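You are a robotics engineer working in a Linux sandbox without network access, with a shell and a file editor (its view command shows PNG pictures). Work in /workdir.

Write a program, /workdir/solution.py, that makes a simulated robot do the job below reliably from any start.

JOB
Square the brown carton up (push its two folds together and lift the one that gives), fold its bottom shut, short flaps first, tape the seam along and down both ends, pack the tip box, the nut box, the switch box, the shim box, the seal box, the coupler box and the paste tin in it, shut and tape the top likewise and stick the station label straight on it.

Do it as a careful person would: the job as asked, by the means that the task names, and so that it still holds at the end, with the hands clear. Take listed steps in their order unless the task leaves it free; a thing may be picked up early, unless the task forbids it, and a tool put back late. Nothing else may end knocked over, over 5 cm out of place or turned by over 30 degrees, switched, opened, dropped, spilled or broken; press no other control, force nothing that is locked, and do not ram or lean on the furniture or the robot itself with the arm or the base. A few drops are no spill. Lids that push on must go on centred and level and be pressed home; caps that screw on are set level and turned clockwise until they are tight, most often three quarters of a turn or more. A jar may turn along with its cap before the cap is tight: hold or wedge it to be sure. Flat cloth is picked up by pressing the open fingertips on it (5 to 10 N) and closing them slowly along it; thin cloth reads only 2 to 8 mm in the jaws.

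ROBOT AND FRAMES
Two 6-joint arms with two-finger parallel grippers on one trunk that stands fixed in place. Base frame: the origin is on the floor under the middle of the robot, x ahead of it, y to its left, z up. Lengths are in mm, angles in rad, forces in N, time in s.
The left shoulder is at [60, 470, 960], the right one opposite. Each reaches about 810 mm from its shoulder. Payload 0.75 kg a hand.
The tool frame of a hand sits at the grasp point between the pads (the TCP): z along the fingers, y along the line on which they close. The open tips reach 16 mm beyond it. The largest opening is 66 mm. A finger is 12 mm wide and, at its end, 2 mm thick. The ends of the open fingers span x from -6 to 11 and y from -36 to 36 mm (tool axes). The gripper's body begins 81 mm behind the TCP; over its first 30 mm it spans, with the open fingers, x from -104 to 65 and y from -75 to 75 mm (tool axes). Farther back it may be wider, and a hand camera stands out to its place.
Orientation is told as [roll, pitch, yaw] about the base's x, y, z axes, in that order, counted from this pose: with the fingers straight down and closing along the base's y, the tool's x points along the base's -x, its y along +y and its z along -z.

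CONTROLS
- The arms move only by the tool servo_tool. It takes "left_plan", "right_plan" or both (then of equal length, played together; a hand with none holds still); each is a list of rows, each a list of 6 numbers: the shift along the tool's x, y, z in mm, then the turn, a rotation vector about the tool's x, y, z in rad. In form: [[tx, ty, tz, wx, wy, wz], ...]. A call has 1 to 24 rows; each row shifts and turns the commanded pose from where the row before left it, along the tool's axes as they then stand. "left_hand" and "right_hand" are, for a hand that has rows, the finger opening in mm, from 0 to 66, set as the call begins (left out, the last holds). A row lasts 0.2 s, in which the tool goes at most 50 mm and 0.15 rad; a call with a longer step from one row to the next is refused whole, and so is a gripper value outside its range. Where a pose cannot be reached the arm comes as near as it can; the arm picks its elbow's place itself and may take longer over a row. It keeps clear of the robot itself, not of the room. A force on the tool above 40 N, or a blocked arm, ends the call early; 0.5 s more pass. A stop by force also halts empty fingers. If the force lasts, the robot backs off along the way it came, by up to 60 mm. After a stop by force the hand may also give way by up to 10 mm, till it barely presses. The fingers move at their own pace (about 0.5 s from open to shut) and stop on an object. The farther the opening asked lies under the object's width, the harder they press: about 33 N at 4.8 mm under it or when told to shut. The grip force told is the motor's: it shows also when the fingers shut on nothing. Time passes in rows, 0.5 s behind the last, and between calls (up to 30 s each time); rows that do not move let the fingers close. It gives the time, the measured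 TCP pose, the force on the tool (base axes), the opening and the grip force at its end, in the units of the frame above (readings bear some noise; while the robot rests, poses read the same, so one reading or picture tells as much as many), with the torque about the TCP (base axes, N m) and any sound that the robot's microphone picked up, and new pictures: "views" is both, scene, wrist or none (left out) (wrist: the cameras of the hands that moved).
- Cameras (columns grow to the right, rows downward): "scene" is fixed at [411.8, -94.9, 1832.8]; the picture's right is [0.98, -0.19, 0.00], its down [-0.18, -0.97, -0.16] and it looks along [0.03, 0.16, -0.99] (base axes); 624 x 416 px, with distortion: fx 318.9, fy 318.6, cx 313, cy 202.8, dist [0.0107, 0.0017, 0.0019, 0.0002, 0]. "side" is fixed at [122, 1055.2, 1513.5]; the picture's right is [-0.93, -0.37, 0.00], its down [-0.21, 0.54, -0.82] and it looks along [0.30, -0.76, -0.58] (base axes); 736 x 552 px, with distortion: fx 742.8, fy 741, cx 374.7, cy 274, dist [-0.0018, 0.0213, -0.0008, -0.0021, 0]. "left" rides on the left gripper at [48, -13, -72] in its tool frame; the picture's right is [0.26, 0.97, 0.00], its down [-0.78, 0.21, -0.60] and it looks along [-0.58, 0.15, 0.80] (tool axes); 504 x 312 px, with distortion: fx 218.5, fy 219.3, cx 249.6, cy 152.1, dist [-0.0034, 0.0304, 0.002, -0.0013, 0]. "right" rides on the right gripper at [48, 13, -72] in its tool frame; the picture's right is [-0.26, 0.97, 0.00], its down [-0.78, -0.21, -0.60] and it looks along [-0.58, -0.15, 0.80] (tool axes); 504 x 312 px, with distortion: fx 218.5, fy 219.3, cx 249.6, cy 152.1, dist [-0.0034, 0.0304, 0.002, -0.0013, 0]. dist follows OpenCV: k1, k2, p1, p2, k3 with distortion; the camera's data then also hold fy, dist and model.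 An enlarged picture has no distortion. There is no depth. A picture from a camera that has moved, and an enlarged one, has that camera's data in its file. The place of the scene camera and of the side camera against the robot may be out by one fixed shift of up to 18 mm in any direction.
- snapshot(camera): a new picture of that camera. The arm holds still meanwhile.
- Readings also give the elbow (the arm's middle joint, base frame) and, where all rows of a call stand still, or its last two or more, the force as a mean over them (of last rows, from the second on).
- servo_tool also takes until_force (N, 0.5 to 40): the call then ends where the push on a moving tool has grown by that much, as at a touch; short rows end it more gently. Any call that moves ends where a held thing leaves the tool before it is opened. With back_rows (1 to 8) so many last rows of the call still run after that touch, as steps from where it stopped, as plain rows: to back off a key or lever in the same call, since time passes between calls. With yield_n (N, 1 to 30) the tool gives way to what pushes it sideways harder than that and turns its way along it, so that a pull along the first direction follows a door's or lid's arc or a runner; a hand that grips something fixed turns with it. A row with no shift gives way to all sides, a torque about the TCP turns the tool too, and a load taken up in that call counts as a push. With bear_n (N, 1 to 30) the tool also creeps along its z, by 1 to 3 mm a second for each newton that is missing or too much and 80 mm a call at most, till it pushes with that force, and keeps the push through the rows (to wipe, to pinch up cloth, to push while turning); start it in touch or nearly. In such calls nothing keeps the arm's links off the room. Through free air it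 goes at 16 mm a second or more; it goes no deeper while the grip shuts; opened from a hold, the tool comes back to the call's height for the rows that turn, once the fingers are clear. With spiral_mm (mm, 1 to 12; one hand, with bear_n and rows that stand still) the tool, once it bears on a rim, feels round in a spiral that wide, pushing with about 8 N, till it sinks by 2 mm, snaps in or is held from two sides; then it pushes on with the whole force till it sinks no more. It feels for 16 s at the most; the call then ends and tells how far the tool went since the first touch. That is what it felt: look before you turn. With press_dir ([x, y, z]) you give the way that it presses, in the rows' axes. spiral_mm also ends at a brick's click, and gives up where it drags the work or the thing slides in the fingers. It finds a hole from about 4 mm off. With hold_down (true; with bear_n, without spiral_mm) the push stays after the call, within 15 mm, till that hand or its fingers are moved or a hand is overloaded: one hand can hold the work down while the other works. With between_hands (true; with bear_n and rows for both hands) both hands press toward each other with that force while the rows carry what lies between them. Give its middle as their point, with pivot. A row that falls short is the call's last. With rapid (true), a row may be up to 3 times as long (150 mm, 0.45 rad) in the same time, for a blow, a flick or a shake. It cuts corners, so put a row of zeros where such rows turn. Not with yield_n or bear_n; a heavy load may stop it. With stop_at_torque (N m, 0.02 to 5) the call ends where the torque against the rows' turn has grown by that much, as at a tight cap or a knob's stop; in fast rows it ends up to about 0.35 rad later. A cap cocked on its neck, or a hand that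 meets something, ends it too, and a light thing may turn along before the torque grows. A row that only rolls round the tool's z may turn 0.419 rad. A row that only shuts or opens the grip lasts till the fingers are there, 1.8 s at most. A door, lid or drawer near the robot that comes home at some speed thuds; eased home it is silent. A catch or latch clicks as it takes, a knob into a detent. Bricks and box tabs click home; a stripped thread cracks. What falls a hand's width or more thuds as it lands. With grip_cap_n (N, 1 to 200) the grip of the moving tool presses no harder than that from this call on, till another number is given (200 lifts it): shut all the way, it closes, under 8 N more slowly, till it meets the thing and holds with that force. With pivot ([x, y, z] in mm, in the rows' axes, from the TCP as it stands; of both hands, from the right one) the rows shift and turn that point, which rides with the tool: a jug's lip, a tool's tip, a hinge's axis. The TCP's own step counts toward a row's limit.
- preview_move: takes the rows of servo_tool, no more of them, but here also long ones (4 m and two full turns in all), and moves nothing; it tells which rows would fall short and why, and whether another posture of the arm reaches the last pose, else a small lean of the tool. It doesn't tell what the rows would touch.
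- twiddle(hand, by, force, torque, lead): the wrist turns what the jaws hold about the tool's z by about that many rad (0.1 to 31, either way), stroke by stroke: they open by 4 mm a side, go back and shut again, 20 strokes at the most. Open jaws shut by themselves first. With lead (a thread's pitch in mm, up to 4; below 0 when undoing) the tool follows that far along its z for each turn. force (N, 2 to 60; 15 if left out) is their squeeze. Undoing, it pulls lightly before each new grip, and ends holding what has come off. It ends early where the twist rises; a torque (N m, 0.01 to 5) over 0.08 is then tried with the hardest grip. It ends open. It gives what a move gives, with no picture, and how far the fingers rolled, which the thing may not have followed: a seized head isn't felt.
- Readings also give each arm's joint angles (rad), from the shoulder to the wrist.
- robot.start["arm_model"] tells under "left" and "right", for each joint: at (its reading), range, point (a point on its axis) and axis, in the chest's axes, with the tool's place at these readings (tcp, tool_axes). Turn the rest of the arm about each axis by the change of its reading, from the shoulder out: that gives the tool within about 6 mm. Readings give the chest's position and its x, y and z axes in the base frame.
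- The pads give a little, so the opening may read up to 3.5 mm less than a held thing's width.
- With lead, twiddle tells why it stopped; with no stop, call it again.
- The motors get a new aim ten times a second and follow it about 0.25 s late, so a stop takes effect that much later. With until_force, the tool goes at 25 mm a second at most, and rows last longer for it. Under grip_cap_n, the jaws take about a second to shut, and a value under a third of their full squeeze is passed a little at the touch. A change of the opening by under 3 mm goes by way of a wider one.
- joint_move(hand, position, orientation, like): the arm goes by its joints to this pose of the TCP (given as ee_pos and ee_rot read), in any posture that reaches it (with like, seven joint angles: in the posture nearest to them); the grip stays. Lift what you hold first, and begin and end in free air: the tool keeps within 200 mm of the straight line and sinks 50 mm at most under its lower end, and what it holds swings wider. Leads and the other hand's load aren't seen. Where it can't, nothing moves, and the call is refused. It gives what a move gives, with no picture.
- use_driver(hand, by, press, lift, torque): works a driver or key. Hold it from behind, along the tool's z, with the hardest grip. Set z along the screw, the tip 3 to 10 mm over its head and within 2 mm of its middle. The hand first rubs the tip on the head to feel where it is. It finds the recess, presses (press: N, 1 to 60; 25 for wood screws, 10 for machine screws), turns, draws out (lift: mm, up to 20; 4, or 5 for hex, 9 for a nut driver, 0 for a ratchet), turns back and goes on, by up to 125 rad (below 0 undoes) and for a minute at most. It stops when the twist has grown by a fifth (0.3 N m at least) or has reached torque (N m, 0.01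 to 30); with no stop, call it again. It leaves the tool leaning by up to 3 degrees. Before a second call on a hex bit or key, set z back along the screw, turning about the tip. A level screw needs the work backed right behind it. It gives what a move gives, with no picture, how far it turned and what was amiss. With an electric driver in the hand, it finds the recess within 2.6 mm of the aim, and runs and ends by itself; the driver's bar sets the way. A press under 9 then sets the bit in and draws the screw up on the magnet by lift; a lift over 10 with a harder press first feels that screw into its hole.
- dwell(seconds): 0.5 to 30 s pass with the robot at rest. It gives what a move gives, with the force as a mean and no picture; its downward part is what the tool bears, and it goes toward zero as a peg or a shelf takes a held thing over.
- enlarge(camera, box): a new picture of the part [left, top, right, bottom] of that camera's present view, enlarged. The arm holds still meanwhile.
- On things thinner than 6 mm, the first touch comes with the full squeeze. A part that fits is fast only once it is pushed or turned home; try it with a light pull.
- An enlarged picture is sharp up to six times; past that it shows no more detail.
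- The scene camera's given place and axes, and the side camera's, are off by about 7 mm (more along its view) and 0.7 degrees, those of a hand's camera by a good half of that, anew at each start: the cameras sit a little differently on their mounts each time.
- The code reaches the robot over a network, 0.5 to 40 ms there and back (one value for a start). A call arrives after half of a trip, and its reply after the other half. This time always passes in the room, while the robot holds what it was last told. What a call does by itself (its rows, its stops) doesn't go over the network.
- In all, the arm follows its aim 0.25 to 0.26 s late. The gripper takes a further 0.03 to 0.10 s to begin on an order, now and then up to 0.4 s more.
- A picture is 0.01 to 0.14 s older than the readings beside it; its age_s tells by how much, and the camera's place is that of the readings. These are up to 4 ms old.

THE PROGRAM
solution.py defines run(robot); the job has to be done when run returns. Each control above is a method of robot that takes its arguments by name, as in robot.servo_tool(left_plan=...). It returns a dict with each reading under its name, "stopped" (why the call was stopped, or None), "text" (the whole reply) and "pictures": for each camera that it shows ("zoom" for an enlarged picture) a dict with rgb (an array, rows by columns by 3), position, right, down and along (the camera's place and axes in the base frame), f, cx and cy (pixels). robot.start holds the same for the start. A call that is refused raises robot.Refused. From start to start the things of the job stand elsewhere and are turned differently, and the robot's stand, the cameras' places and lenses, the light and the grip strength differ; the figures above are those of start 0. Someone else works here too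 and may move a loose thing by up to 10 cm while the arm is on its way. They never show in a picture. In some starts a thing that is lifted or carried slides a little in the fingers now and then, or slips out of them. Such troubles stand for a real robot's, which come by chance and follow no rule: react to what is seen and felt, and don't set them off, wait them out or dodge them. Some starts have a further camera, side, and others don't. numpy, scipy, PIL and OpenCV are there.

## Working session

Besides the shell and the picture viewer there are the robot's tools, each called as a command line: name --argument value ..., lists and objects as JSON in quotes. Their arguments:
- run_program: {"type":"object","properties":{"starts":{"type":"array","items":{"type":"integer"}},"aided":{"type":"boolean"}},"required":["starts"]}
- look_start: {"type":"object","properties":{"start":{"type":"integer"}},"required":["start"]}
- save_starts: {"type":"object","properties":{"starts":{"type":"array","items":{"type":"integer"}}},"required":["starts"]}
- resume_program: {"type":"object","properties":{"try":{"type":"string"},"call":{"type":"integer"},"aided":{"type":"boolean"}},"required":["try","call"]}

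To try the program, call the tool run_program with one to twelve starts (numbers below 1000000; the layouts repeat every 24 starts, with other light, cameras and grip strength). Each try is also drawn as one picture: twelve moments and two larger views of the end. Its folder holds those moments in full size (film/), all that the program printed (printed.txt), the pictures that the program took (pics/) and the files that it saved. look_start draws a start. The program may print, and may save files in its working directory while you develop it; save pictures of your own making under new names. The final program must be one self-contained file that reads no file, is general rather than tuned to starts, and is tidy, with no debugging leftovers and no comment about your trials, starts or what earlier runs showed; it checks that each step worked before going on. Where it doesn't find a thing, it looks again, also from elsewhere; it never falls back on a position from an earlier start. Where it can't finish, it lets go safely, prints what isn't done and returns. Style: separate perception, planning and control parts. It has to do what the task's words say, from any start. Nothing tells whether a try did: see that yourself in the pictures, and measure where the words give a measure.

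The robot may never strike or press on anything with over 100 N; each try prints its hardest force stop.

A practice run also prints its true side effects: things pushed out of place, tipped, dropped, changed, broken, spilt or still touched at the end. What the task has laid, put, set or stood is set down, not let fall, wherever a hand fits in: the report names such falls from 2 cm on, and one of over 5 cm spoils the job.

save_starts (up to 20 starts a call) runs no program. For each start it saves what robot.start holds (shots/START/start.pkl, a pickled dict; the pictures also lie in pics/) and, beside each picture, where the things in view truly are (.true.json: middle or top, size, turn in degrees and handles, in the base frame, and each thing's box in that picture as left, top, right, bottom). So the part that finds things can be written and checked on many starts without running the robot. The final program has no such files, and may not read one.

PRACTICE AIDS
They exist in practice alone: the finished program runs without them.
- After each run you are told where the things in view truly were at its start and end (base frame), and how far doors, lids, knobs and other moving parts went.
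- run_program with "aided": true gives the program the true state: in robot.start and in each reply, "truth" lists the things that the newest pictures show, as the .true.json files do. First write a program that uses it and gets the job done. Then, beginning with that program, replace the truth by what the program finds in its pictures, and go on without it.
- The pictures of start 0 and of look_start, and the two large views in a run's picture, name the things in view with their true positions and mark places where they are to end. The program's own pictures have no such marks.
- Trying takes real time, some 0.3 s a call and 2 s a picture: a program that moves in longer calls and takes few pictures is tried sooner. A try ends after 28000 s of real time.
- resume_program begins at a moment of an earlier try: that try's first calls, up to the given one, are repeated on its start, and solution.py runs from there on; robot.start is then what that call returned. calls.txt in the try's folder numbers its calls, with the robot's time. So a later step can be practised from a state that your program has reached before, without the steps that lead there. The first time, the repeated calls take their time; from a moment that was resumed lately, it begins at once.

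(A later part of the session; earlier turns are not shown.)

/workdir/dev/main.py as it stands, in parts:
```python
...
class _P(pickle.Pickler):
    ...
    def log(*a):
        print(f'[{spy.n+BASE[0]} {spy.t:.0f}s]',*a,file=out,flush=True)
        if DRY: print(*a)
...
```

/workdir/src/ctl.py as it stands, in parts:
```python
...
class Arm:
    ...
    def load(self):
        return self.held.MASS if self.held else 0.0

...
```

run_program --starts '[0,1,5,10,13,6]' --aided true

```text
start 0: the program ran to its end; ended at 1004 s after 661 calls; force stops 0; side effects: none; picture: runs/061_start0/film.png
truly, at the start (base frame, mm): brown carton middle [417.0, 128.0, 742.0], turned -85.0 degrees; tip box middle [384.0, 328.0, 756.0], turned -64.0 degrees; brown carton inside top [372.0, 125.0, 828.0], turned -85.0 degrees; nut box middle [384.0, 428.0, 758.0], turned -70.0 degrees; switch box middle [450.0, 334.0, 754.0], turned -89.0 degrees; shim box middle [479.0, 428.0, 751.0], turned -85.0 degrees; seal box middle [545.0, 310.0, 755.0], turned -95.0 degrees; coupler box middle [551.0, 404.0, 755.0], turned -109.0 degrees; paste tin middle [641.0, 255.0, 757.0], turned -64.0 degrees; station label middle [633.0, -436.0, 815.0], turned -86.0 degrees; brown carton back bottom flap middle [337.0, -49.0, 752.0], turned to 0.0 degrees (shut 90.0, open 0.0); brown carton front bottom flap middle [323.0, 120.0, 742.0], turned to 0.0 degrees (shut 90.0, open 0.0); brown carton left bottom flap middle [324.0, 156.0, 749.0], turned to 0.0 degrees (shut 90.0, open 0.0); brown carton back wall middle [431.0, -41.0, 752.0], turned to 178.0 degrees (shut 90.0, open 0.0); brown carton left wall middle [414.0, 163.0, 749.0], turned to 2.0 degrees (shut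 90.0, open 0.0); brown carton back top flap middle [524.0, -33.0, 752.0], turned to 0.0 degrees (shut 90.0, open 0.0)
truly, at the end (base frame, mm): brown carton middle [486.0, 9.0, 792.0], turned -32.0 degrees; tip box middle [398.0, 16.0, 763.0], turned 149.0 degrees; brown carton inside top [440.0, -64.0, 748.0], turned -32.0 degrees; nut box middle [365.0, -33.0, 765.0], turned 148.0 degrees; switch box middle [408.0, -107.0, 759.0], turned 148.0 degrees; shim box middle [438.0, -63.0, 754.0], turned 147.0 degrees; seal box middle [474.0, -141.0, 762.0], turned -32.0 degrees; coupler box middle [470.0, -15.0, 760.0], turned -33.0 degrees; paste tin middle [508.0, -81.0, 764.0], turned -40.0 degrees; station label middle [413.0, -101.0, 845.0], turned -124.0 degrees
truly, parts that move: brown carton back bottom flap turns from 90 (shut) to 0 (open) degrees: 0 at the start, 0 to 90.3 on the way, 90 at the end; brown carton front bottom flap turns from 90 (shut) to 0 (open) degrees: 0 at the start, 0 to 90.3 on the way, 90 at the end; brown carton left bottom flap turns from 90 (shut) to 0 (open) degrees: 0 at the start, 0 to 125.6 on the way, 89.7 at the end; brown carton back wall turns from 90 (shut) to 0 (open) degrees: 178 at the start, 45 to 178 on the way, 89.1 at the end; brown carton left wall turns from 90 (shut) to 0 (open) degrees: 2 at the start, 2 to 135 on the way, 90.9 at the end; brown carton back top flap turns from 90 (shut) to 0 (open) degrees: 0 at the start, 0 to 90.3 on the way, 90.1 at the end; brown carton left top flap turns from 90 (shut) to 0 (open) degrees: 0 at the start, 0 to 128.1 on the way, 90 at the end; brown carton front top flap turns from 90 (shut) to 0 (open) degrees: 0 at the start, 0 to 90.3 on the way, 90.2 at the end
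While packing the paste tin: the paste tin has been moved
While packing the switch box: the switch box has been moved
OK t=1004 real=1578

start 1: the program ran to its end; ended at 649 s after 424 calls; force stops 0; side effects: spares seals is still touched; picture: runs/061_start1/film.png
truly, at the start (base frame, mm): brown carton middle [452.0, 100.0, 742.0], turned -91.0 degrees; tip box middle [288.0, 334.0, 756.0], turned -100.0 degrees; brown carton inside top [407.0, 100.0, 828.0], turned -91.0 degrees; nut box middle [279.0, 430.0, 758.0], turned -86.0 degrees; switch box middle [383.0, 351.0, 754.0], turned -70.0 degrees; shim box middle [388.0, 443.0, 751.0], turned -87.0 degrees; seal box middle [487.0, 292.0, 755.0], turned -53.0 degrees; coupler box middle [464.0, 432.0, 755.0], turned -69.0 degrees; paste tin middle [563.0, 382.0, 757.0], turned -63.0 degrees; station label middle [332.0, -458.0, 815.0], turned -126.0 degrees; brown carton back bottom flap middle [356.0, -69.0, 752.0], turned to 0.0 degrees (shut 90.0, open 0.0); brown carton front bottom flap middle [358.0, 101.0, 742.0], turned to 0.0 degrees (shut 90.0, open 0.0); brown carton right bottom flap middle [359.0, -104.0, 745.0], turned to -0.0 degrees (shut 90.0, open 0.0); brown carton left bottom flap middle [362.0, 136.0, 749.0], turned to 0.0 degrees (shut 90.0, open 0.0); brown carton back wall middle [450.0, -70.0, 752.0], turned to 178.0 degrees (shut 90.0, open 0.0); brown carton right wall middle [449.0, -105.0, 745.0], turned to 2.0 degrees (shut 90.0, open 0.0)
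truly, at the end (base frame, mm): brown carton middle [458.0, 66.0, 792.0], turned -88.0 degrees; tip box middle [415.0, 142.0, 763.0], turned 93.0 degrees; brown carton inside top [371.0, 64.0, 748.0], turned -88.0 degrees; nut box middle [353.0, 139.0, 765.0], turned 92.0 degrees; switch box middle [383.0, 351.0, 754.0], turned -70.0 degrees; shim box middle [388.0, 443.0, 751.0], turned -87.0 degrees; seal box middle [492.0, 290.0, 831.0], turned -53.0 degrees; coupler box middle [464.0, 432.0, 755.0], turned -69.0 degrees; paste tin middle [563.0, 382.0, 757.0], turned -63.0 degrees; station label middle [332.0, -458.0, 815.0], turned -126.0 degrees; brown carton left top flap middle [367.0, 185.0, 882.0], turned to -0.0 degrees (shut 90.0, open 0.0); brown carton left wall middle [367.0, 185.0, 792.0], turned to 89.7 degrees (shut 90.0, open 0.0); brown carton left bottom flap middle [368.0, 142.0, 745.0], turned to 89.8 degrees (shut 90.0, open 0.0); brown carton front top flap middle [458.0, 66.0, 886.0], turned to -0.1 degrees (shut 90.0, open 0.0); brown carton front bottom flap middle [414.0, 65.0, 742.0], turned to 90.1 degrees (shut 90.0, open 0.0); brown carton back bottom flap middle [327.0, 62.0, 742.0], turned to 90.1 degrees (shut 90.0, open 0.0)
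truly, parts that move: brown carton back bottom flap turns from 90 (shut) to 0 (open) degrees: 0 at the start, 0 to 90.3 on the way, 90.1 at the end; brown carton front bottom flap turns from 90 (shut) to 0 (open) degrees: 0 at the start, 0 to 90.3 on the way, 90.1 at the end; brown carton right bottom flap turns from 90 (shut) to 0 (open) degrees: -0 at the start, -0 to 121.6 on the way, 89.9 at the end; brown carton left bottom flap turns from 90 (shut) to 0 (open) degrees: 0 at the start, 0 to 128.3 on the way, 89.8 at the end; brown carton back wall turns from 90 (shut) to 0 (open) degrees: 178 at the start, 45 to 178 on the way, 90.3 at the end; brown carton right wall turns from 90 (shut) to 0 (open) degrees: 2 at the start, 2 to 135 on the way, 89.7 at the end; brown carton left wall turns from 90 (shut) to 0 (open) degrees: 2 at the start, 2 to 135 on the way, 89.7 at the end; brown carton left top flap turns from 90 (shut) to 0 (open) degrees: 0 at the start, 0 to 0 on the way, -0 at the end
While folding the long bottom flaps: the flaps are not shut
While packing the tip box: the jaws have missed the tip box
While packing the tip box: the tip box has been moved
While packing the seal box: the left hand has no room to work
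While packing the seal box: the left hand has no room to work
While packing the seal box: the left hand has no room to work
While packing the seal box: the left hand has no room to work
While packing the seal box: the left hand has no room to work
FAIL 13 packing the seal box Failed('packing the seal box') line ['attempt:1376'] call 421

start 5: the program ran to its end; ended at 1018 s after 654 calls; force stops 0; side effects: none; picture: runs/061_start5/film.png
truly, at the start (base frame, mm): brown carton middle [354.0, 113.0, 742.0], turned -69.0 degrees; tip box middle [288.0, 299.0, 756.0], turned -112.0 degrees; brown carton inside top [312.0, 97.0, 828.0], turned -69.0 degrees; nut box middle [286.0, 424.0, 758.0], turned -112.0 degrees; switch box middle [375.0, 306.0, 754.0], turned -68.0 degrees; shim box middle [398.0, 400.0, 751.0], turned -88.0 degrees; seal box middle [469.0, 326.0, 755.0], turned -81.0 degrees; coupler box middle [493.0, 426.0, 755.0], turned -119.0 degrees; paste tin middle [551.0, 311.0, 757.0], turned -91.0 degrees; station label middle [328.0, -451.0, 815.0], turned -120.0 degrees; brown carton back bottom flap middle [327.0, -79.0, 752.0], turned to 0.0 degrees (shut 90.0, open 0.0); brown carton front bottom flap middle [266.0, 79.0, 742.0], turned to 0.0 degrees (shut 90.0, open 0.0); brown carton left bottom flap middle [257.0, 113.0, 749.0], turned to 0.0 degrees (shut 90.0, open 0.0); brown carton back wall middle [414.0, -46.0, 752.0], turned to 178.0 degrees (shut 90.0, open 0.0); brown carton left wall middle [341.0, 146.0, 749.0], turned to 2.0 degrees (shut 90.0, open 0.0); brown carton back top flap middle [502.0, -12.0, 752.0], turned to 0.0 degrees (shut 90.0, open 0.0)
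truly, at the end (base frame, mm): brown carton middle [438.0, 5.0, 792.0], turned -34.0 degrees; tip box middle [354.0, 13.0, 763.0], turned -34.0 degrees; brown carton inside top [389.0, -67.0, 748.0], turned -34.0 degrees; nut box middle [319.0, -39.0, 765.0], turned -35.0 degrees; switch box middle [357.0, -120.0, 759.0], turned 147.0 degrees; shim box middle [387.0, -71.0, 754.0], turned 146.0 degrees; seal box middle [429.0, -148.0, 762.0], turned -34.0 degrees; coupler box middle [419.0, -26.0, 758.0], turned -34.0 degrees; paste tin middle [464.0, -95.0, 764.0], turned -16.0 degrees; station label middle [359.0, -101.0, 845.0], turned 56.0 degrees; label feeder middle [351.0, -464.0, 777.0], turned -120.0 degrees
truly, parts that move: brown carton back bottom flap turns from 90 (shut) to 0 (open) degrees: 0 at the start, -0.7 to 90.3 on the way, 90 at the end; brown carton front bottom flap turns from 90 (shut) to 0 (open) degrees: 0 at the start, -0.2 to 90.3 on the way, 90 at the end; brown carton left bottom flap turns from 90 (shut) to 0 (open) degrees: 0 at the start, 0 to 121.3 on the way, 89.7 at the end; brown carton back wall turns from 90 (shut) to 0 (open) degrees: 178 at the start, 45 to 178 on the way, 91.6 at the end; brown carton left wall turns from 90 (shut) to 0 (open) degrees: 2 at the start, 2 to 135 on the way, 88.4 at the end; brown carton back top flap turns from 90 (shut) to 0 (open) degrees: 0 at the start, 0 to 90.3 on the way, 90.1 at the end; brown carton left top flap turns from 90 (shut) to 0 (open) degrees: 0 at the start, 0 to 122.4 on the way, 90 at the end; brown carton front top flap turns from 90 (shut) to 0 (open) degrees: 0 at the start, 0 to 90.3 on the way, 90.2 at the end
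OK t=1018 real=1541

start 10: the program ran to its end; ended at 1047 s after 688 calls; force stops 0; side effects: none; picture: runs/061_start10/film.png
truly, at the start (base frame, mm): brown carton middle [407.0, 118.0, 742.0], turned -98.0 degrees; tip box middle [308.0, 338.0, 756.0], turned -92.0 degrees; brown carton inside top [363.0, 124.0, 828.0], turned -98.0 degrees; nut box middle [302.0, 427.0, 758.0], turned -98.0 degrees; switch box middle [394.0, 311.0, 754.0], turned -86.0 degrees; shim box middle [378.0, 424.0, 751.0], turned -83.0 degrees; seal box middle [458.0, 305.0, 755.0], turned -88.0 degrees; coupler box middle [482.0, 445.0, 755.0], turned -105.0 degrees; paste tin middle [525.0, 332.0, 757.0], turned -84.0 degrees; station label middle [328.0, -471.0, 815.0], turned -122.0 degrees; brown carton back bottom flap middle [290.0, -37.0, 752.0], turned to 0.0 degrees (shut 90.0, open 0.0); brown carton front bottom flap middle [314.0, 131.0, 742.0], turned to 0.0 degrees (shut 90.0, open 0.0); brown carton back wall middle [383.0, -50.0, 752.0], turned to 178.0 degrees (shut 90.0, open 0.0); brown carton left bottom flap middle [322.0, 165.0, 749.0], turned to 0.0 degrees (shut 90.0, open 0.0); brown carton left wall middle [412.0, 153.0, 749.0], turned to 2.0 degrees (shut 90.0, open 0.0); brown carton back top flap middle [476.0, -63.0, 752.0], turned to 0.0 degrees (shut 90.0, open 0.0)
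truly, at the end (base frame, mm): brown carton middle [452.0, 27.0, 792.0], turned -35.0 degrees; tip box middle [367.0, 38.0, 763.0], turned 144.0 degrees; brown carton inside top [402.0, -43.0, 748.0], turned -35.0 degrees; nut box middle [332.0, -12.0, 765.0], turned -36.0 degrees; switch box middle [368.0, -92.0, 759.0], turned 147.0 degrees; shim box middle [401.0, -45.0, 754.0], turned 144.0 degrees; seal box middle [437.0, -128.0, 762.0], turned -29.0 degrees; coupler box middle [435.0, 2.0, 758.0], turned -36.0 degrees; paste tin middle [475.0, -68.0, 764.0], turned 2.0 degrees; station label middle [371.0, -73.0, 845.0], turned 55.0 degrees; label feeder middle [350.0, -484.0, 777.0], turned -122.0 degrees; red tape gun middle [419.0, -302.0, 769.0], turned 9.0 degrees
truly, parts that move: brown carton back bottom flap turns from 90 (shut) to 0 (open) degrees: 0 at the start, -0.1 to 90.3 on the way, 90 at the end; brown carton front bottom flap turns from 90 (shut) to 0 (open) degrees: 0 at the start, -0.2 to 90.3 on the way, 90 at the end; brown carton back wall turns from 90 (shut) to 0 (open) degrees: 178 at the start, 45 to 178 on the way, 91.2 at the end; brown carton left bottom flap turns from 90 (shut) to 0 (open) degrees: 0 at the start, 0 to 123 on the way, 89.7 at the end; brown carton left wall turns from 90 (shut) to 0 (open) degrees: 2 at the start, 2 to 135 on the way, 88.8 at the end; brown carton back top flap turns from 90 (shut) to 0 (open) degrees: 0 at the start, 0 to 90.3 on the way, 90.1 at the end; brown carton left top flap turns from 90 (shut) to 0 (open) degrees: 0 at the start, 0 to 127.3 on the way, 90 at the end; brown carton front top flap turns from 90 (shut) to 0 (open) degrees: 0 at the start, 0 to 90.3 on the way, 90.2 at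 the end
While taping the bottom: the tape has not taken hold all over the tail
While packing the nut box: the jaws have missed the nut box
While packing the nut box: the nut box has been moved
OK t=1047 real=1654

start 13: the program ran to its end; ended at 682 s after 455 calls; force stops 0; side effects: none; picture: runs/061_start13/film.png
truly, at the start (base frame, mm): brown carton middle [413.0, 105.0, 742.0], turned -90.0 degrees; tip box middle [298.0, 305.0, 756.0], turned -87.0 degrees; brown carton inside top [368.0, 105.0, 828.0], turned -90.0 degrees; nut box middle [298.0, 410.0, 758.0], turned -94.0 degrees; switch box middle [378.0, 305.0, 754.0], turned -92.0 degrees; shim box middle [378.0, 410.0, 751.0], turned -85.0 degrees; seal box middle [458.0, 305.0, 755.0], turned -88.0 degrees; coupler box middle [458.0, 410.0, 755.0], turned -93.0 degrees; paste tin middle [538.0, 330.0, 757.0], turned -90.0 degrees; station label middle [403.0, -445.0, 815.0], turned -90.0 degrees; brown carton back bottom flap middle [319.0, -65.0, 752.0], turned to 0.0 degrees (shut 90.0, open 0.0); brown carton front bottom flap middle [319.0, 105.0, 742.0], turned to 0.0 degrees (shut 90.0, open 0.0); brown carton left bottom flap middle [323.0, 140.0, 749.0], turned to 0.0 degrees (shut 90.0, open 0.0); brown carton back wall middle [413.0, -65.0, 752.0], turned to 178.0 degrees (shut 90.0, open 0.0); brown carton left wall middle [413.0, 140.0, 749.0], turned to 2.0 degrees (shut 90.0, open 0.0); brown carton back top flap middle [507.0, -65.0, 752.0], turned to 0.0 degrees (shut 90.0, open 0.0)
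truly, at the end (base frame, mm): brown carton middle [454.0, 70.0, 792.0], turned -89.0 degrees; tip box middle [419.0, 144.0, 763.0], turned 91.0 degrees; brown carton inside top [367.0, 68.0, 748.0], turned -89.0 degrees; nut box middle [350.0, 143.0, 765.0], turned -89.0 degrees; switch box middle [321.0, 68.0, 759.0], turned -93.0 degrees; shim box middle [378.0, 410.0, 751.0], turned -85.0 degrees; seal box middle [321.0, -8.0, 762.0], turned -87.0 degrees; coupler box middle [479.0, 270.0, 755.0], turned -175.0 degrees; paste tin middle [392.0, -6.0, 764.0], turned -77.0 degrees; station label middle [403.0, -446.0, 815.0], turned -91.0 degrees; brown carton front top flap middle [454.0, 70.0, 886.0], turned to 0.2 degrees (shut 90.0, open 0.0); brown carton left top flap middle [365.0, 188.0, 882.0], turned to -0.0 degrees (shut 90.0, open 0.0); brown carton back top flap middle [281.0, 63.0, 886.0], turned to 1.1 degrees (shut 90.0, open 0.0); brown carton right top flap middle [370.0, -56.0, 882.0], turned to -0.0 degrees (shut 90.0, open 0.0); brown carton left wall middle [365.0, 188.0, 792.0], turned to 88.4 degrees (shut 90.0, open 0.0); label feeder middle [429.0, -446.0, 777.0], turned -91.0 degrees
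truly, parts that move: brown carton back bottom flap turns from 90 (shut) to 0 (open) degrees: 0 at the start, 0 to 90.3 on the way, 90 at the end; brown carton front bottom flap turns from 90 (shut) to 0 (open) degrees: 0 at the start, 0 to 90.3 on the way, 90 at the end; brown carton left bottom flap turns from 90 (shut) to 0 (open) degrees: 0 at the start, 0 to 126.6 on the way, 89.8 at the end; brown carton back wall turns from 90 (shut) to 0 (open) degrees: 178 at the start, 45 to 178 on the way, 91.6 at the end; brown carton left wall turns from 90 (shut) to 0 (open) degrees: 2 at the start, 2 to 135 on the way, 88.4 at the end; brown carton back top flap turns from 90 (shut) to 0 (open) degrees: 0 at the start, 0 to 1.1 on the way, 1.1 at the end; brown carton left top flap turns from 90 (shut) to 0 (open) degrees: 0 at the start, 0 to 0 on the way, -0 at the end; brown carton front top flap turns from 90 (shut) to 0 (open) degrees: 0 at the start, 0 to 1.4 on the way, 0.2 at the end
While packing the paste tin: the paste tin has been moved
While packing the coupler box: a move ended early (stopped in row 6 (left hand): the held thing left the tool; the commanded pose is now the measured one)
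While packing the coupler box: the coupler box has been moved
While packing the coupler box: a move ended early (stopped (left hand): the held thing left the tool; the commanded pose is now the measured one)
While packing the coupler box: the left hand has no room to work
While packing the coupler box: the left hand has no room to work
FAIL 16 packing the coupler box Failed('packing the coupler box') line ['attempt:1376'] call 448

start 6: the program ran to its end; ended at 943 s after 609 calls; force stops 0; side effects: none; picture: runs/061_start6/film.png
truly, at the start (base frame, mm): brown carton middle [416.0, 124.0, 742.0], turned -96.0 degrees; tip box middle [300.0, 326.0, 756.0], turned -60.0 degrees; brown carton inside top [372.0, 129.0, 828.0], turned -96.0 degrees; nut box middle [308.0, 440.0, 758.0], turned -101.0 degrees; switch box middle [378.0, 305.0, 754.0], turned -92.0 degrees; shim box middle [382.0, 391.0, 751.0], turned -81.0 degrees; seal box middle [456.0, 304.0, 755.0], turned -77.0 degrees; coupler box middle [453.0, 412.0, 755.0], turned -76.0 degrees; paste tin middle [540.0, 364.0, 757.0], turned -106.0 degrees; station label middle [334.0, -469.0, 815.0], turned -114.0 degrees; brown carton back bottom flap middle [305.0, -35.0, 752.0], turned to 0.0 degrees (shut 90.0, open 0.0); brown carton right bottom flap middle [305.0, -70.0, 745.0], turned to -0.0 degrees (shut 90.0, open 0.0); brown carton back wall middle [398.0, -45.0, 752.0], turned to 178.0 degrees (shut 90.0, open 0.0); brown carton front bottom flap middle [323.0, 134.0, 742.0], turned to 0.0 degrees (shut 90.0, open 0.0); brown carton left bottom flap middle [331.0, 169.0, 749.0], turned to 0.0 degrees (shut 90.0, open 0.0); brown carton back top flap middle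 [491.0, -55.0, 752.0], turned to 0.0 degrees (shut 90.0, open 0.0)
truly, at the end (base frame, mm): brown carton middle [445.0, 29.0, 792.0], turned -37.0 degrees; tip box middle [360.0, 44.0, 763.0], turned 143.0 degrees; brown carton inside top [393.0, -40.0, 748.0], turned -37.0 degrees; nut box middle [322.0, -7.0, 765.0], turned -37.0 degrees; switch box middle [359.0, -91.0, 759.0], turned 145.0 degrees; shim box middle [391.0, -44.0, 754.0], turned 143.0 degrees; seal box middle [426.0, -127.0, 762.0], turned -33.0 degrees; coupler box middle [424.0, -2.0, 758.0], turned 144.0 degrees; paste tin middle [470.0, -70.0, 764.0], turned -28.0 degrees; station label middle [334.0, -470.0, 815.0], turned -115.0 degrees; brown carton right wall middle [492.0, -115.0, 792.0], turned to 88.2 degrees (shut 90.0, open 0.0); brown carton left wall middle [297.0, 31.0, 792.0], turned to 88.2 degrees (shut 90.0, open 0.0); brown carton left top flap middle [332.0, 7.0, 848.0], turned to 78.3 degrees (shut 90.0, open 0.0); brown carton right top flap middle [458.0, -91.0, 849.0], turned to 77.2 degrees (shut 90.0, open 0.0); brown carton right bottom flap middle [457.0, -90.0, 745.0], turned to 89.7 degrees (shut 90.0, open 0.0); brown carton left bottom flap middle [333.0, 6.0, 745.0], turned to 89.7 degrees (shut 90.0, open 0.0)
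truly, parts that move: brown carton back bottom flap turns from 90 (shut) to 0 (open) degrees: 0 at the start, -0.7 to 90.3 on the way, 90 at the end; brown carton right bottom flap turns from 90 (shut) to 0 (open) degrees: -0 at the start, -0 to 122.9 on the way, 89.7 at the end; brown carton back wall turns from 90 (shut) to 0 (open) degrees: 178 at the start, 45 to 178 on the way, 91.8 at the end; brown carton front bottom flap turns from 90 (shut) to 0 (open) degrees: 0 at the start, -0.8 to 90.3 on the way, 90 at the end; brown carton left bottom flap turns from 90 (shut) to 0 (open) degrees: 0 at the start, 0 to 126.5 on the way, 89.7 at the end; brown carton back top flap turns from 90 (shut) to 0 (open) degrees: 0 at the start, 0 to 0.3 on the way, 0.3 at the end; brown carton left wall turns from 90 (shut) to 0 (open) degrees: 2 at the start, 2 to 135 on the way, 88.2 at the end; brown carton left top flap turns from 90 (shut) to 0 (open) degrees: 0 at the start, 0 to 129.6 on the way, 78.3 at the end
While packing the tip box: the jaws have missed the tip box
While packing the tip box: the tip box has been moved
While packing the paste tin: the paste tin has been moved
While folding the short top flaps: the short flaps do not stay down
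While turning the carton to the tape gun: a move ended early (out of reach)
While turning the carton to the tape gun: the carton stands too far off
While turning the carton to the tape gun: the carton stands too far off
While turning the carton to the tape gun: the carton stands too far off
While turning the carton to the tape gun: the carton stands too far off
FAIL 19 turning the carton to the tape gun Failed('turning the carton to the tape gun') line ['attempt:1376'] call 604
```

```bash
cd /workdir; rm -rf tmp/src_061; cp -r src tmp/src_061; ls runs/061_start0/ | grep -v "pkl"| tr '\n' ' '; cat vv; ./vv 4 $(for s in 0 5 10; do ls runs/061_start$s/v*jpg | tail -6 | grep -v side; done)
```

```text
calls.txt dev.txt film film.png pics printed.txt solution.py v252_scene.jpg v253_side.jpg v257_left.jpg v260_right.jpg v458_scene.jpg v459_side.jpg v589_scene.jpg v590_side.jpg v594_left.jpg v597_right.jpg v624_scene.jpg v625_side.jpg v649_scene.jpg v650_side.jpg w614_scene.jpg w615_side.jpg w617_scene.jpg w618_side.jpg w620_scene.jpg w621_side.jpg w623_scene.jpg w624_side.jpg #!/usr/bin/env python3
# vv cols globs : montage of files
import sys,glob,cv2,numpy as np
c,*ns=sys.argv[1:]; c=int(c); W=1500//c; H=W*2//3
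fs=[f for n in ns for f in sorted(glob.glob(n))]
M=np.zeros((-(-len(fs)//c)*H,c*W,3),'u1')
for k,f in enumerate(fs):
    i=cv2.imread(f); s=min(W/i.shape[1],H/i.shape[0]); i=cv2.resize(i,(int(i.shape[1]*s),int(i.shape[0]*s)),interpolation=cv2.INTER_AREA); cv2.putText(i,f.split('start')[-1][:-4],(3,14),0,0.5,(0,255,255),1); M[k//c*H:k//c*H+i.shape[0],k%c*W:k%c*W+i.shape[1]]=i
cv2.imwrite('tmp/a.png',M)
```

View /workdir/tmp/a.png

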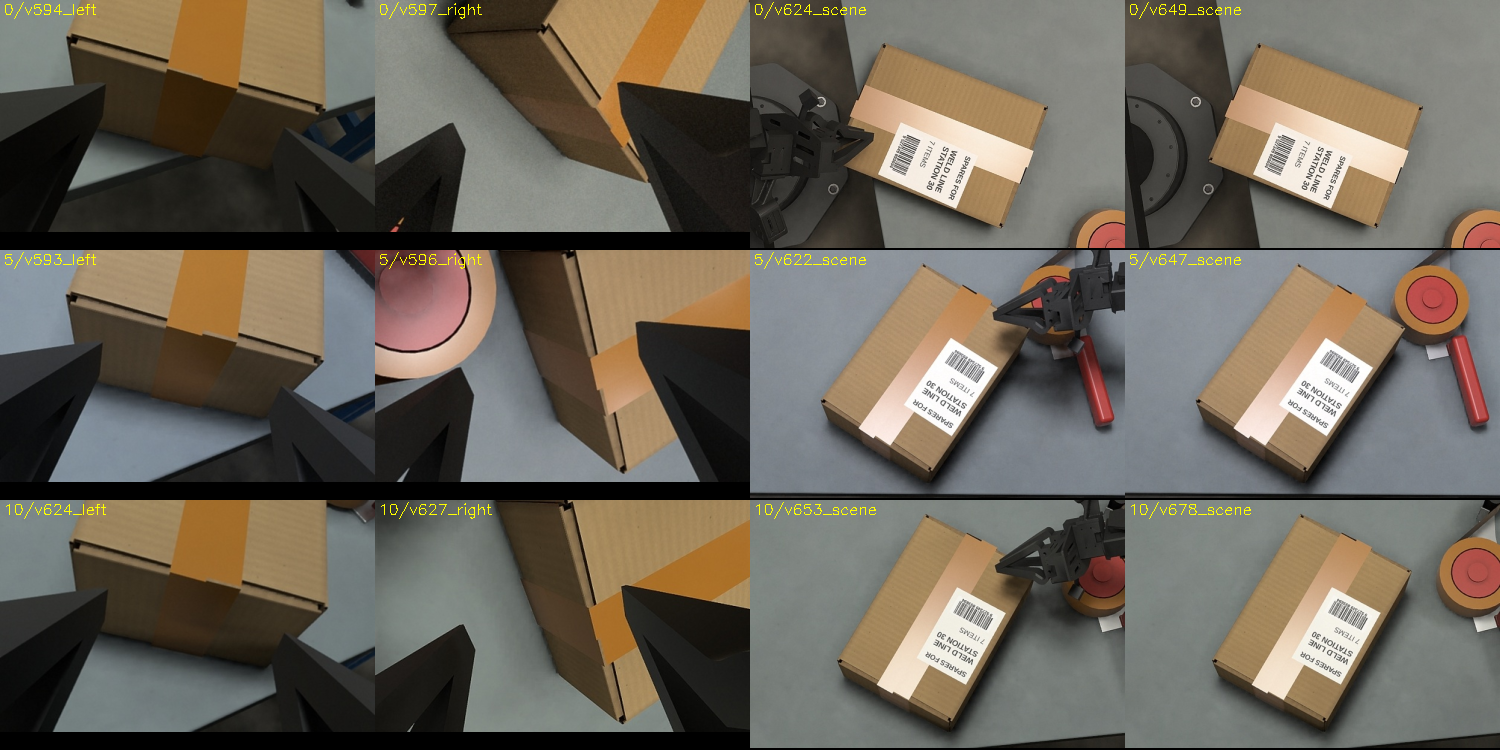

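```bash
cd /workdir && cat mvd | head -20; for s in 0 1 5 6 10 13; do echo == $s; ./mvd 061_start$s | cut -c1-600; grep -h "PRINT" runs/061_start$s/dev.txt | cut -c1-90 | uniq -f1 | head -8; done
```

```text
#!/usr/bin/env python3
# mvd run : when things moved
import pickle,sys,numpy as np
L=pickle.load(open(f'runs/{sys.argv[1]}/log.pkl','rb')); P={}
for i,r in enumerate(L):
    for t in r.get('truth',[]):
        n=t['name']
        if 'carton' in n or (len(sys.argv)>2 and not any(k in n for k in sys.argv[2:])): continue
        c=np.array(t['centre'])
        if n in P and np.linalg.norm(c-P[n][1])>3 and P[n][1][2]<780 and (c[1]>180 or 'gun' in n): print(n,P[n][0],'->',i,P[n][1],c,t['yaw'],t['tilt'])
        P[n]=(i,c)
== 0
switch box 81 -> 82 [450. 334. 754.] [470. 335. 754.] -88.0 0
switch box 82 -> 83 [470. 335. 754.] [481. 336. 754.] -90.0 0
red tape gun 193 -> 194 [ 600. -282.  769.] [ 618. -280.  839.] 7.0 0
tip box 309 -> 310 [383. 328. 756.] [384. 329. 824.] -64.0 0
nut box 330 -> 331 [385. 428. 758.] [385. 429. 826.] -69.0 0
seal box 349 -> 350 [545. 310. 755.] [548. 309. 755.] -95.0 0
seal box 350 -> 351 [548. 309. 755.] [549. 308. 825.] -95.0 0
paste tin 376 -> 377 [642. 256. 757.] [644. 258. 826.] -65.0 13
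switch box 402 -> 403 [479. 336. 754.] [481. 336. 823.] -90.0 0
coupler box 424 -> 425 [552. 404. 755.] [554. 404. 824.] -109.0 0
shim box 446 -> 447 [478. 428. 751.] [478. 429. 819.] -85.0 0
red tape gun 531 -> 532 [ 608. -279.  769.] [ 625. -277.  839.] 6.0 0
[369] PRINT While packing the paste tin: the paste tin has been moved
[395] PRINT While packing the switch box: the switch box has been moved
[652] PRINT OK t=1004 real=1578
== 1
red tape gun 230 -> 231 [ 422. -289.  769.] [ 441. -292.  838.] -8.0 1
red tape gun 285 -> 286 [ 432. -291.  776.] [ 433. -291.  773.] -8.0 6
red tape gun 287 -> 288 [ 431. -291.  772.] [ 429. -291.  769.] -7.0 0
tip box 343 -> 344 [288. 334. 756.] [285. 274. 756.] -99.0 0
tip box 361 -> 362 [284. 274. 756.] [285. 274. 826.] -99.0 0
nut box 382 -> 383 [278. 429. 758.] [278. 431. 827.] -85.0 0
seal box 403 -> 404 [488. 291. 756.] [490. 291. 826.] -53.0 0
[193] PRINT While folding the long bottom flaps: the flaps are not shut
[346] PRINT While packing the tip box: the jaws have missed the tip box
[354] PRINT While packing the tip box: the tip box has been moved
[405] PRINT While packing the seal box: the left hand has no room to work
[421] PRINT FAIL 13 packing the seal box Failed('packing the seal box') line ['attempt:137
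== 5
red tape gun 106 -> 107 [ 456. -266.  769.] [ 457. -274.  769.] 18.0 0
red tape gun 209 -> 210 [ 458. -275.  769.] [ 475. -271.  834.] 13.0 6
red tape gun 259 -> 260 [ 467. -276.  777.] [ 466. -276.  774.] 13.0 3
red tape gun 260 -> 261 [ 466. -276.  774.] [ 466. -275.  769.] 13.0 0
tip box 320 -> 321 [287. 300. 756.] [289. 299. 825.] -112.0 0
nut box 341 -> 342 [284. 424. 758.] [285. 426. 828.] -111.0 0
seal box 362 -> 363 [471. 326. 755.] [473. 327. 824.] -81.0 0
paste tin 384 -> 385 [551. 311. 757.] [554. 310. 825.] -92.0 0
switch box 404 -> 405 [375. 306. 754.] [378. 305. 823.] -68.0 0
coupler box 426 -> 427 [492. 426. 755.] [493. 427. 824.] -119.0 0
shim box 448 -> 449 [397. 400. 751.] [398. 398. 819.] -89.0 0
red tape gun 534 -> 535 [ 466. -275.  769.] [ 483. -271.  834.] 13.0 6
red tape gun 584 -> 585 [ 474. -273.  779.] [ 472. -276.  769.] 12.0 0
[650] PRINT OK t=1018 real=1541
== 6
red tape gun 191 -> 192 [ 414. -278.  769.] [ 432. -277.  834.] 6.0 7
red tape gun 241 -> 242 [ 420. -277.  776.] [ 420. -277.  772.] 5.0 2
tip box 302 -> 303 [300. 326. 756.] [304. 257. 756.] -56.0 0
tip box 320 -> 321 [304. 257. 756.] [304. 259. 824.] -56.0 0
nut box 344 -> 345 [308. 440. 758.] [308. 440. 828.] -101.0 0
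seal box 366 -> 367 [457. 305. 755.] [457. 305. 825.] -77.0 0
paste tin 393 -> 394 [541. 363. 757.] [541. 362. 828.] -106.0 0
switch box 415 -> 416 [379. 305. 754.] [381. 305. 825.] -92.0 0
coupler box 437 -> 438 [453. 412. 755.] [454. 412. 823.] -76.0 0
shim box 459 -> 460 [383. 391. 751.] [383. 390. 821.] -81.0 0
[305] PRINT While packing the tip box: the jaws have missed the tip box
[313] PRINT While packing the tip box: the tip box has been moved
[386] PRINT While packing the paste tin: the paste tin has been moved
[489] PRINT While folding the short top flaps: the short flaps do not stay down
[521] PRINT While turning the carton to the tape gun: a move ended early (out of reach)
[544] PRINT While turning the carton to the tape gun: the carton stands too far off
[604] PRINT FAIL 19 turning the carton to the tape gun Failed('turning the carton to the t
== 10
red tape gun 200 -> 201 [ 403. -310.  769.] [ 425. -308.  833.] 6.0 3
tip box 332 -> 333 [309. 338. 756.] [310. 339. 825.] -92.0 0
nut box 354 -> 355 [302. 427. 758.] [306. 346. 758.] -101.0 0
nut box 372 -> 373 [306. 345. 758.] [307. 344. 828.] -101.0 0
paste tin 391 -> 392 [525. 332. 757.] [530. 331. 757.] -84.0 0
seal box 393 -> 394 [460. 304. 755.] [462. 305. 826.] -88.0 0
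paste tin 414 -> 415 [531. 331. 757.] [532. 330. 827.] -84.0 0
switch box 435 -> 436 [394. 311. 754.] [396. 310. 825.] -86.0 0
coupler box 456 -> 457 [481. 445. 755.] [482. 445. 825.] -105.0 0
shim box 478 -> 479 [379. 424. 751.] [379. 424. 820.] -84.0 0
red tape gun 564 -> 565 [ 418. -301.  769.] [ 438. -299.  836.] 6.0 3
[218] PRINT While taping the bottom: the tape has not taken hold all over the tail
[357] PRINT While packing the nut box: the jaws have missed the nut box
[365] PRINT While packing the nut box: the nut box has been moved
[681] PRINT OK t=1047 real=1654
== 13
red tape gun 189 -> 190 [ 432. -287.  769.] [ 450. -287.  836.] 5.0 2
red tape gun 247 -> 248 [ 434. -286.  778.] [ 435. -285.  773.] 6.0 2
red tape gun 248 -> 249 [ 435. -285.  773.] [ 435. -285.  769.] 5.0 0
tip box 312 -> 313 [300. 305. 756.] [300. 306. 825.] -87.0 0
nut box 332 -> 333 [300. 410. 758.] [300. 410. 828.] -94.0 0
seal box 354 -> 355 [459. 305. 755.] [461. 306. 826.] -88.0 0
paste tin 381 -> 382 [539. 330. 757.] [538. 330. 827.] -90.0 0
switch box 402 -> 403 [379. 305. 754.] [381. 305. 823.] -92.0 0
coupler box 438 -> 439 [456. 408. 755.] [457. 409. 826.] -102.0 0
[373] PRINT While packing the paste tin: the paste tin has been moved
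[424] PRINT While packing the coupler box: a move ended early (stopped in row 6 (left hand
[431] PRINT While packing the coupler box: the coupler box has been moved
[441] PRINT While packing the coupler box: a move ended early (stopped (left hand): the he
[445] PRINT While packing the coupler box: the left hand has no room to work
[448] PRINT FAIL 16 packing the coupler box Failed('packing the coupler box') line ['attem
```

```bash
cd /workdir && grep -h "stow_good" runs/061_start*/dev.txt | sed 's/.*plan left//; s/(.stow_good.*)//' | cut -c1-120 | awk '$1<0.5'; grep -n "STEP 13" -A22 runs/061_start1/dev.txt | tr -s ' ' | cut -c1-190
```

```text
 0.39 
 0.44 
 0.49 
 0.39 
 0.48 
 -1.07 
 -1.03 
 -1.01 
 -1.02 
 -1.03 
 0.43 
 0.48 
 0.41 
 0.47 
 0.48 
 0.42 
 0.41 
 0.43 
 0.45 
 0.40 
 0.38 
 0.47 
 0.48 
 0.36 
353:[397 619s] STEP 13 packing the seal box
354-[397 619s] plan left 0.94 ('pick_good', {'spin': 180}, array([ 0.3, 0.4, 2. , 0.7, 0.5, -1.3])) 0.0s slack 0.67 q2@4/5 step 0.14 room (14, 1, 'sph13@[439. 285. 779.]')
355-[398 620s] mv l [356. 141. 979.] give [2. 1. 1.] F [ 2. -2. -3.] g64 C [371. 63. 92. 90. 0. -0. -0. 1. -0.]
356-[401 624s] see seal box True 1.00 28 [486.7 292.8 -53.1] ERR [-0.3 0.8 -0.1]
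357-[402 626s] mv l [488. 292. 751.] give [ 1. -1. -1.] F [-5. 2. 3.] g64 C [371. 63. 92. 90. 0. -0. -0. nan nan]
358-[403 627s] mv l [488. 291. 751.] give [ 2. -2. -1.] F [-1. -1. 3.] g43 C [371. 63. 92. 90. 0. -0. -0. nan nan]
359-[404 629s] mv l [490. 291. 822.] give [2. 0. 0.] F [ 0. 0. -5.] g43 C [371. 63. 92. 90. 0. -0. -0. nan nan]
360-[405 629s] see carton True 1.00 148 [371.9 64.2 91.8 89.3 0. 1.3 0.9 0.9 15.4] ERR [ 1.1 0.9 0.1 -0.4 -0.1 1.4 0.9 nan nan]
361-[405 629s] plan left -1.07 ('stow_good', {'shift': -2}, array([ 0.8, 0.6, 1.1, 0.6, 1.4, -0.7])) 0.0s slack 0.36 q2@10/11 step 0.05 room (-15, 3, 'sph45@[417. -31. 916.]')
362-[405] PRINT While packing the seal box: the left hand has no room to work
363-[406 632s] mv l [491. 291. 822.] give [ 2. -0. 1.] F [ 1. 0. -6.] g43 C [371. 63. 92. 90. 0. -0. -0. nan nan]
364-[407 632s] mv r [ 345. -556. 1070.] give [-0. 1. -4.] F [ 0. -0. 0.] g56 C [371. 63. 92. 90. 0. -0. -0. nan nan]
365-[408 632s] see carton True 1.00 149 [371.8 64.1 91.8 89.2 0. 1.3 0.9 0.9 14.8] ERR [ 1.1 0.8 0.1 -0.5 -0.1 1.4 0.9 nan nan]
366-[409 632s] see carton True 0.99 148 [371.8 64.1 91.8 89.2 0. 1.3 0.9 0.9 15. ] ERR [ 1. 0.8 0.1 -0.5 -0.1 1.4 0.9 nan nan]
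367-[409 632s] plan left -1.03 ('stow_good', {'shift': -2}, array([ 0.8, 0.6, 1.1, 0.6, 1.4, -0.7])) 0.0s slack 0.36 q2@10/11 step 0.05 room (-15, 3, 'sph45@[417. -31. 916.]')
368-[409] PRINT While packing the seal box: the left hand has no room to work
369-[410 636s] mv l [491. 290. 824.] give [ 2. -1. 2.] F [ 3. -0. -5.] g43 C [371. 63. 92. 90. 0. -0. -0. nan nan]
370-[411 637s] mv r [ 345. -556. 1070.] give [-1. 1. -4.] F [-0. 0. -1.] g56 C [371. 63. 92. 90. 0. -0. -0. nan nan]
371-[412 637s] see carton True 0.99 148 [371.8 64.1 91.8 89.2 0. 1.3 0.9 0.9 14.8] ERR [ 1. 0.8 0.1 -0.5 -0.1 1.4 0.9 nan nan]
372-[413 637s] see carton True 1.00 149 [371.8 64.1 91.8 89.2 0. 1.3 0.9 0.9 14.8] ERR [ 1.1 0.8 0.1 -0.5 -0.1 1.4 0.9 nan nan]
373-[413 637s] plan left -1.01 ('stow_good', {'shift': -2}, array([ 0.8, 0.6, 1.1, 0.6, 1.4, -0.7])) 0.0s slack 0.36 q2@10/11 step 0.05 room (-14, 3, 'sph45@[417. -31. 916.]')
374-[413] PRINT While packing the seal box: the left hand has no room to work
375-[414 641s] mv l [492. 290. 825.] give [ 3. -1. 4.] F [ 2. -0. -4.] g43 C [371. 63. 92. 90. 0. -0. -0. nan nan]
```

```bash
cd /workdir && ./dl 061_start13 416 446 200; ./dl 061_start0 74 84 200; python3 - <<'E'
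import pickle
L=pickle.load(open('runs/061_start13/log.pkl','rb'))
for i in range(418,446):
    for t in L[i].get('truth',[]):
        if 'coupler' in t['name']: print(i,[round(x) for x in t['centre']],t['yaw'],t['tilt'],L[i].get('left_grip_width'),L[i].get('heard') or '',end=' | ')
E
```

```text
[416 642s] mv l [321 67 975] give [-1 -1 1] F [1 -1 -5] g53 C [367 66 91 88 0 0 0 1 0]
[417 643s] STEP 16 packing the coupler box
[417 643s] plan left 0.98 ('pick_good', {'spin': 0}, ([0.3, 0.4, 1.8, 0.2, 1 , 1.9])) 0.0s slack 0.68 q2@4/5 step 0.06 room (17, 1, 'sph13@[495 394 785]')
[418 645s] mv l [321 66 977] give [0 -1 3] F [5 -3 -3] g58 C [367 66 91 88 0 0 0 1 0]
[421 649s] see coupler box True 1.00 36 [457.5 410.8 -93.1] ERR [0.5 0.8 0.1]
[422 651s] mv l [458 410 751] give [0 0 -1] F [2 -1 2] g58 C [367 66 91 88 0 0 0 _ _]
[423 652s] mv l [458 411 750] give [0 0 -2] F [-3 2 5] g39 C [367 66 91 88 0 0 0 _ _]
[424 655s] !! ['stopped in row 6 (left hand): the held thing left the tool; the commanded pose is now the measured one']
[424 655s] mv l [459 410 822] give [0 0 0] F [2 -1 1] g0 C [367 66 91 88 0 0 0 _ _]
[424] PRINT While packing the coupler box: a move ended early (stopped in row 6 (left hand): the held thing left the tool; the commanded pose is now the measured one)
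[425 656s] mv l [459 410 822] give [0 0 0] F [-2 0 0] g0 C [367 66 91 88 0 0 0 _ _]
[426 657s] mv l [459 410 822] give [0 0 0] F [-3 1 1] g14 C [367 66 91 88 0 0 0 _ _]
[427 657s] mv r [337 -555 1067] give [0 0 0] F [-1 0 -3] g56 C [367 66 91 88 0 0 0 _ _]
[428 657s] see carton True 1.00 129 [365.7 67.9 90.7 87.9 0 1.6 1.3 1 0] ERR [-1.5 1.9 0.4 0.5 0.1 1.4 1.3 _ _]
[428 657s] plan left 1.00 ('pick_good', {'spin': 0}, ([0.2, 0.4, 1.8, 0.2, 1 , 1.9])) 0.0s slack 0.67 q2@4/5 step 0.06 room (17, 1, 'sph13@[498 395 785]')
[429 661s] mv l [460 410 822] give [1 0 0] F [0 0 0] g58 C [367 66 91 88 0 0 0 _ _]
[431 662s] see coupler box True 1.00 35 [455.3 409.1 -102.5] ERR [0.7 1.1 0.5]
[431] PRINT While packing the coupler box: the coupler box has been moved
[432 662s] mv l [456 412 817] give [-1 1 -2] F [1 0 3] g58 C [367 66 91 88 0 0 0 _ _]
[433 663s] mv r [338 -555 1068] give [0 0 1] F [-1 0 -1] g56 C [367 66 91 88 0 0 0 _ _]
[434 663s] see carton True 1.00 129 [365.7 67.9 90.7 87.9 0 1.6 1.3 1 0] ERR [-1.5 1.8 0.4 0.5 0.1 1.4 1.3 _ _]
[434 663s] plan left 1.00 ('pick_good', {'spin': 0}, ([0.3, 0.4, 1.9, 0.2, 0.9, 1.7])) 0.0s slack 0.70 q2@4/5 step 0.06 room (17, 1, 'sph15@[414 405 785]')
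[436 666s] see coupler box True 1.00 36 [455.1 408.9 -102.5] ERR [0.9 0.9 0.5]
[437 667s] mv l [455 410 751] give [0 1 -1] F [1 0 3] g58 C [367 66 91 88 0 0 0 _ _]
[438 669s] mv l [455 409 751] give [0 0 -1] F [0 0 3] g39 C [367 66 91 88 0 0 0 _ _]
[439 670s] mv l [456 410 822] give [1 1 1] F [3 -1 -6] g39 C [367 66 91 88 0 0 0 _ _]
[440 670s] see carton True 1.00 129 [365.7 67.9 90.7 87.9 0 1.6 1.3 1 0] ERR [-1.5 1.8 0.4 0.5 0.1 1.4 1.3 _ _]
[440 670s] plan left 0.83 ('stow_good', {'shift': -2}, ([0.9, 0.3, 1.5, 0.3, 0.9, 0.6])) 0.0s slack 0.61 q2@10/11 step 0.07 room (8, 2, 'sph28@[302 61 896]')
[441 675s] !! ['heard: thud', 'stopped (left hand): the held thing left the tool; the commanded pose is now the measured one']
[441] PRINT While packing the coupler box: a move ended early (stopped (left hand): the held thing left the tool; the commanded pose is now the measured one)
[442 675s] mv l [400 96 1114] give [1 1 0] F [-4 6 -4] g0 C [367 66 91 88 0 0 0 1 0]
[443 677s] mv l [400 96 1113] give [1 1 -1] F [0 0 2] g14 C [367 66 91 88 0 0 0 1 0]
[444 678s] mv r [337 -555 1068] give [0 0 0] F [-2 0 -2] g56 C [367 66 91 88 0 0 0 1 0]
[445 678s] see carton True 1.00 110 [365.6 67.8 90.7 87.8 0 1.5 1.2 1.2 0.2] ERR [-1.7 1.7 0.3 0.6 0.1 1.3 1.2 0.1 0.2]
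[445 678s] plan left 0.87 ('pick_good', {'spin': 180}, ([0.8, 0.6, 1.5, 0.2, 1 , -1.2])) 0.0s slack 0.50 q2@4/5 step 0.05 room (-12, 0, 'sph27@[450 116 902]')
[445] PRINT While packing the coupler box: the left hand has no room to work
[446 680s] mv l [400 96 1114] give [1 1 0] F [0 -1 0] g14 C [367 66 91 88 0 0 0 1 0]
[74 74s] see nut box True 1.00 36 [383.1 428.8 -69.4] ERR [0.9 0.8 0.6]
[75 74s] see seal box True 1.00 36 [543.6 311.5 85.6] ERR [-1.4 1.5 0.6]
[76 74s] see paste tin True 1.00 36 [639.5 257.4 -7.5] ERR [-1.5 2.4 0]
[77 74s] see switch box True 1.00 36 [449.6 335.1 -89] ERR [0.4 1.1 0]
[78 74s] see coupler box True 1.00 36 [549.8 406.1 71.5] ERR [-1.2 2.1 0.5]
[79 74s] see shim box True 1.00 36 [477.5 429.7 -84.4] ERR [-1.5 1.7 0.6]
[80 84s] cal left [-1.4 0.9 0.7 3 0.8 0.6] [0.1 1.8 -2.2] [2.6 2.8 -1.8 0.1 0.2 0.1] 330.0
[80 84s] cal right [0.1 0 0.1 0.7 0.1 0.8] [0.1 0.1 -1.4] [1.9 -1.1 -3.3 0.2 0 0] 330.0
[80 84s] STEP 1 squaring the carton up
[80 84s] plan left 0.36 ('stop_fold', {'along': 18}, ([0.3, 0.4, 2 , 0.6, 0.7, 1.5])) 0.1s slack 0.63 q2@7/8 step 0.09 room (3, 1, 'sph12@[431 287 768]')
[80 84s] plan right 0.95 ('fork_fold', {'along': -18}, ([0.6, 0.5, 1.6, 0.3, 1 , 0.4])) 0.1s slack 0.32 q2@25/26 step 0.10 room (24, 1, 'sph12@[436 -188 772]')
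[81 86s] mv l [342 555 1068] give [-2 0 -4] F [-2 -1 0] g0 C 0
[83 89s] mv r [350 -557 1071] give [-1 -1 -3] F [-1 1 1] g62 C [424 44 95 2 90 0 0 _ _]
418 [458, 410, 755] -93.0 0 58.0  | 419 [458, 410, 755] -93.0 0 58.0  | 420 [458, 410, 755] -93.0 0 58.0  | 421 [458, 410, 755] -93.0 0 None  | 422 [458, 410, 755] -93.0 0 58.0  | 423 [458, 410, 755] -93.0 0 39.1  | 424 [456, 408, 755] -102.0 0 0.0  | 425 [456, 408, 755] -102.0 0 0.0  | 426 [456, 408, 755] -102.0 0 14.1  | 427 [456, 408, 755] -102.0 0 14.1  | 428 [456, 408, 755] -102.0 0 None  | 429 [456, 408, 755] -102.0 0 58.0  | 430 [456, 408, 755] -102.0 0 58.0  | 431 [456, 408, 755] -102.0 0 None  | 432 [456, 408, 755] -102.0 0 58.0  | 433 [456, 408, 755] -102.0 0 58.0  | 434 [456, 408, 755] -102.0 0 None  | 435 [456, 408, 755] -102.0 0 58.0  | 436 [456, 408, 755] -102.0 0 None  | 437 [456, 408, 755] -102.0 0 58.0  | 438 [456, 408, 755] -103.0 0 39.1  | 439 [457, 409, 826] -102.0 0 39.1  | 440 [457, 409, 826] -102.0 0 None  | 441 [479, 270, 755] -175.0 0 0.0 thud | 442 [479, 270, 755] -175.0 0 0.0  | 443 [479, 270, 755] -175.0 0 14.1  | 444 [479, 270, 755] -175.0 0 14.1  | 445 [479, 270, 755] -175.0 0 None  | 
```

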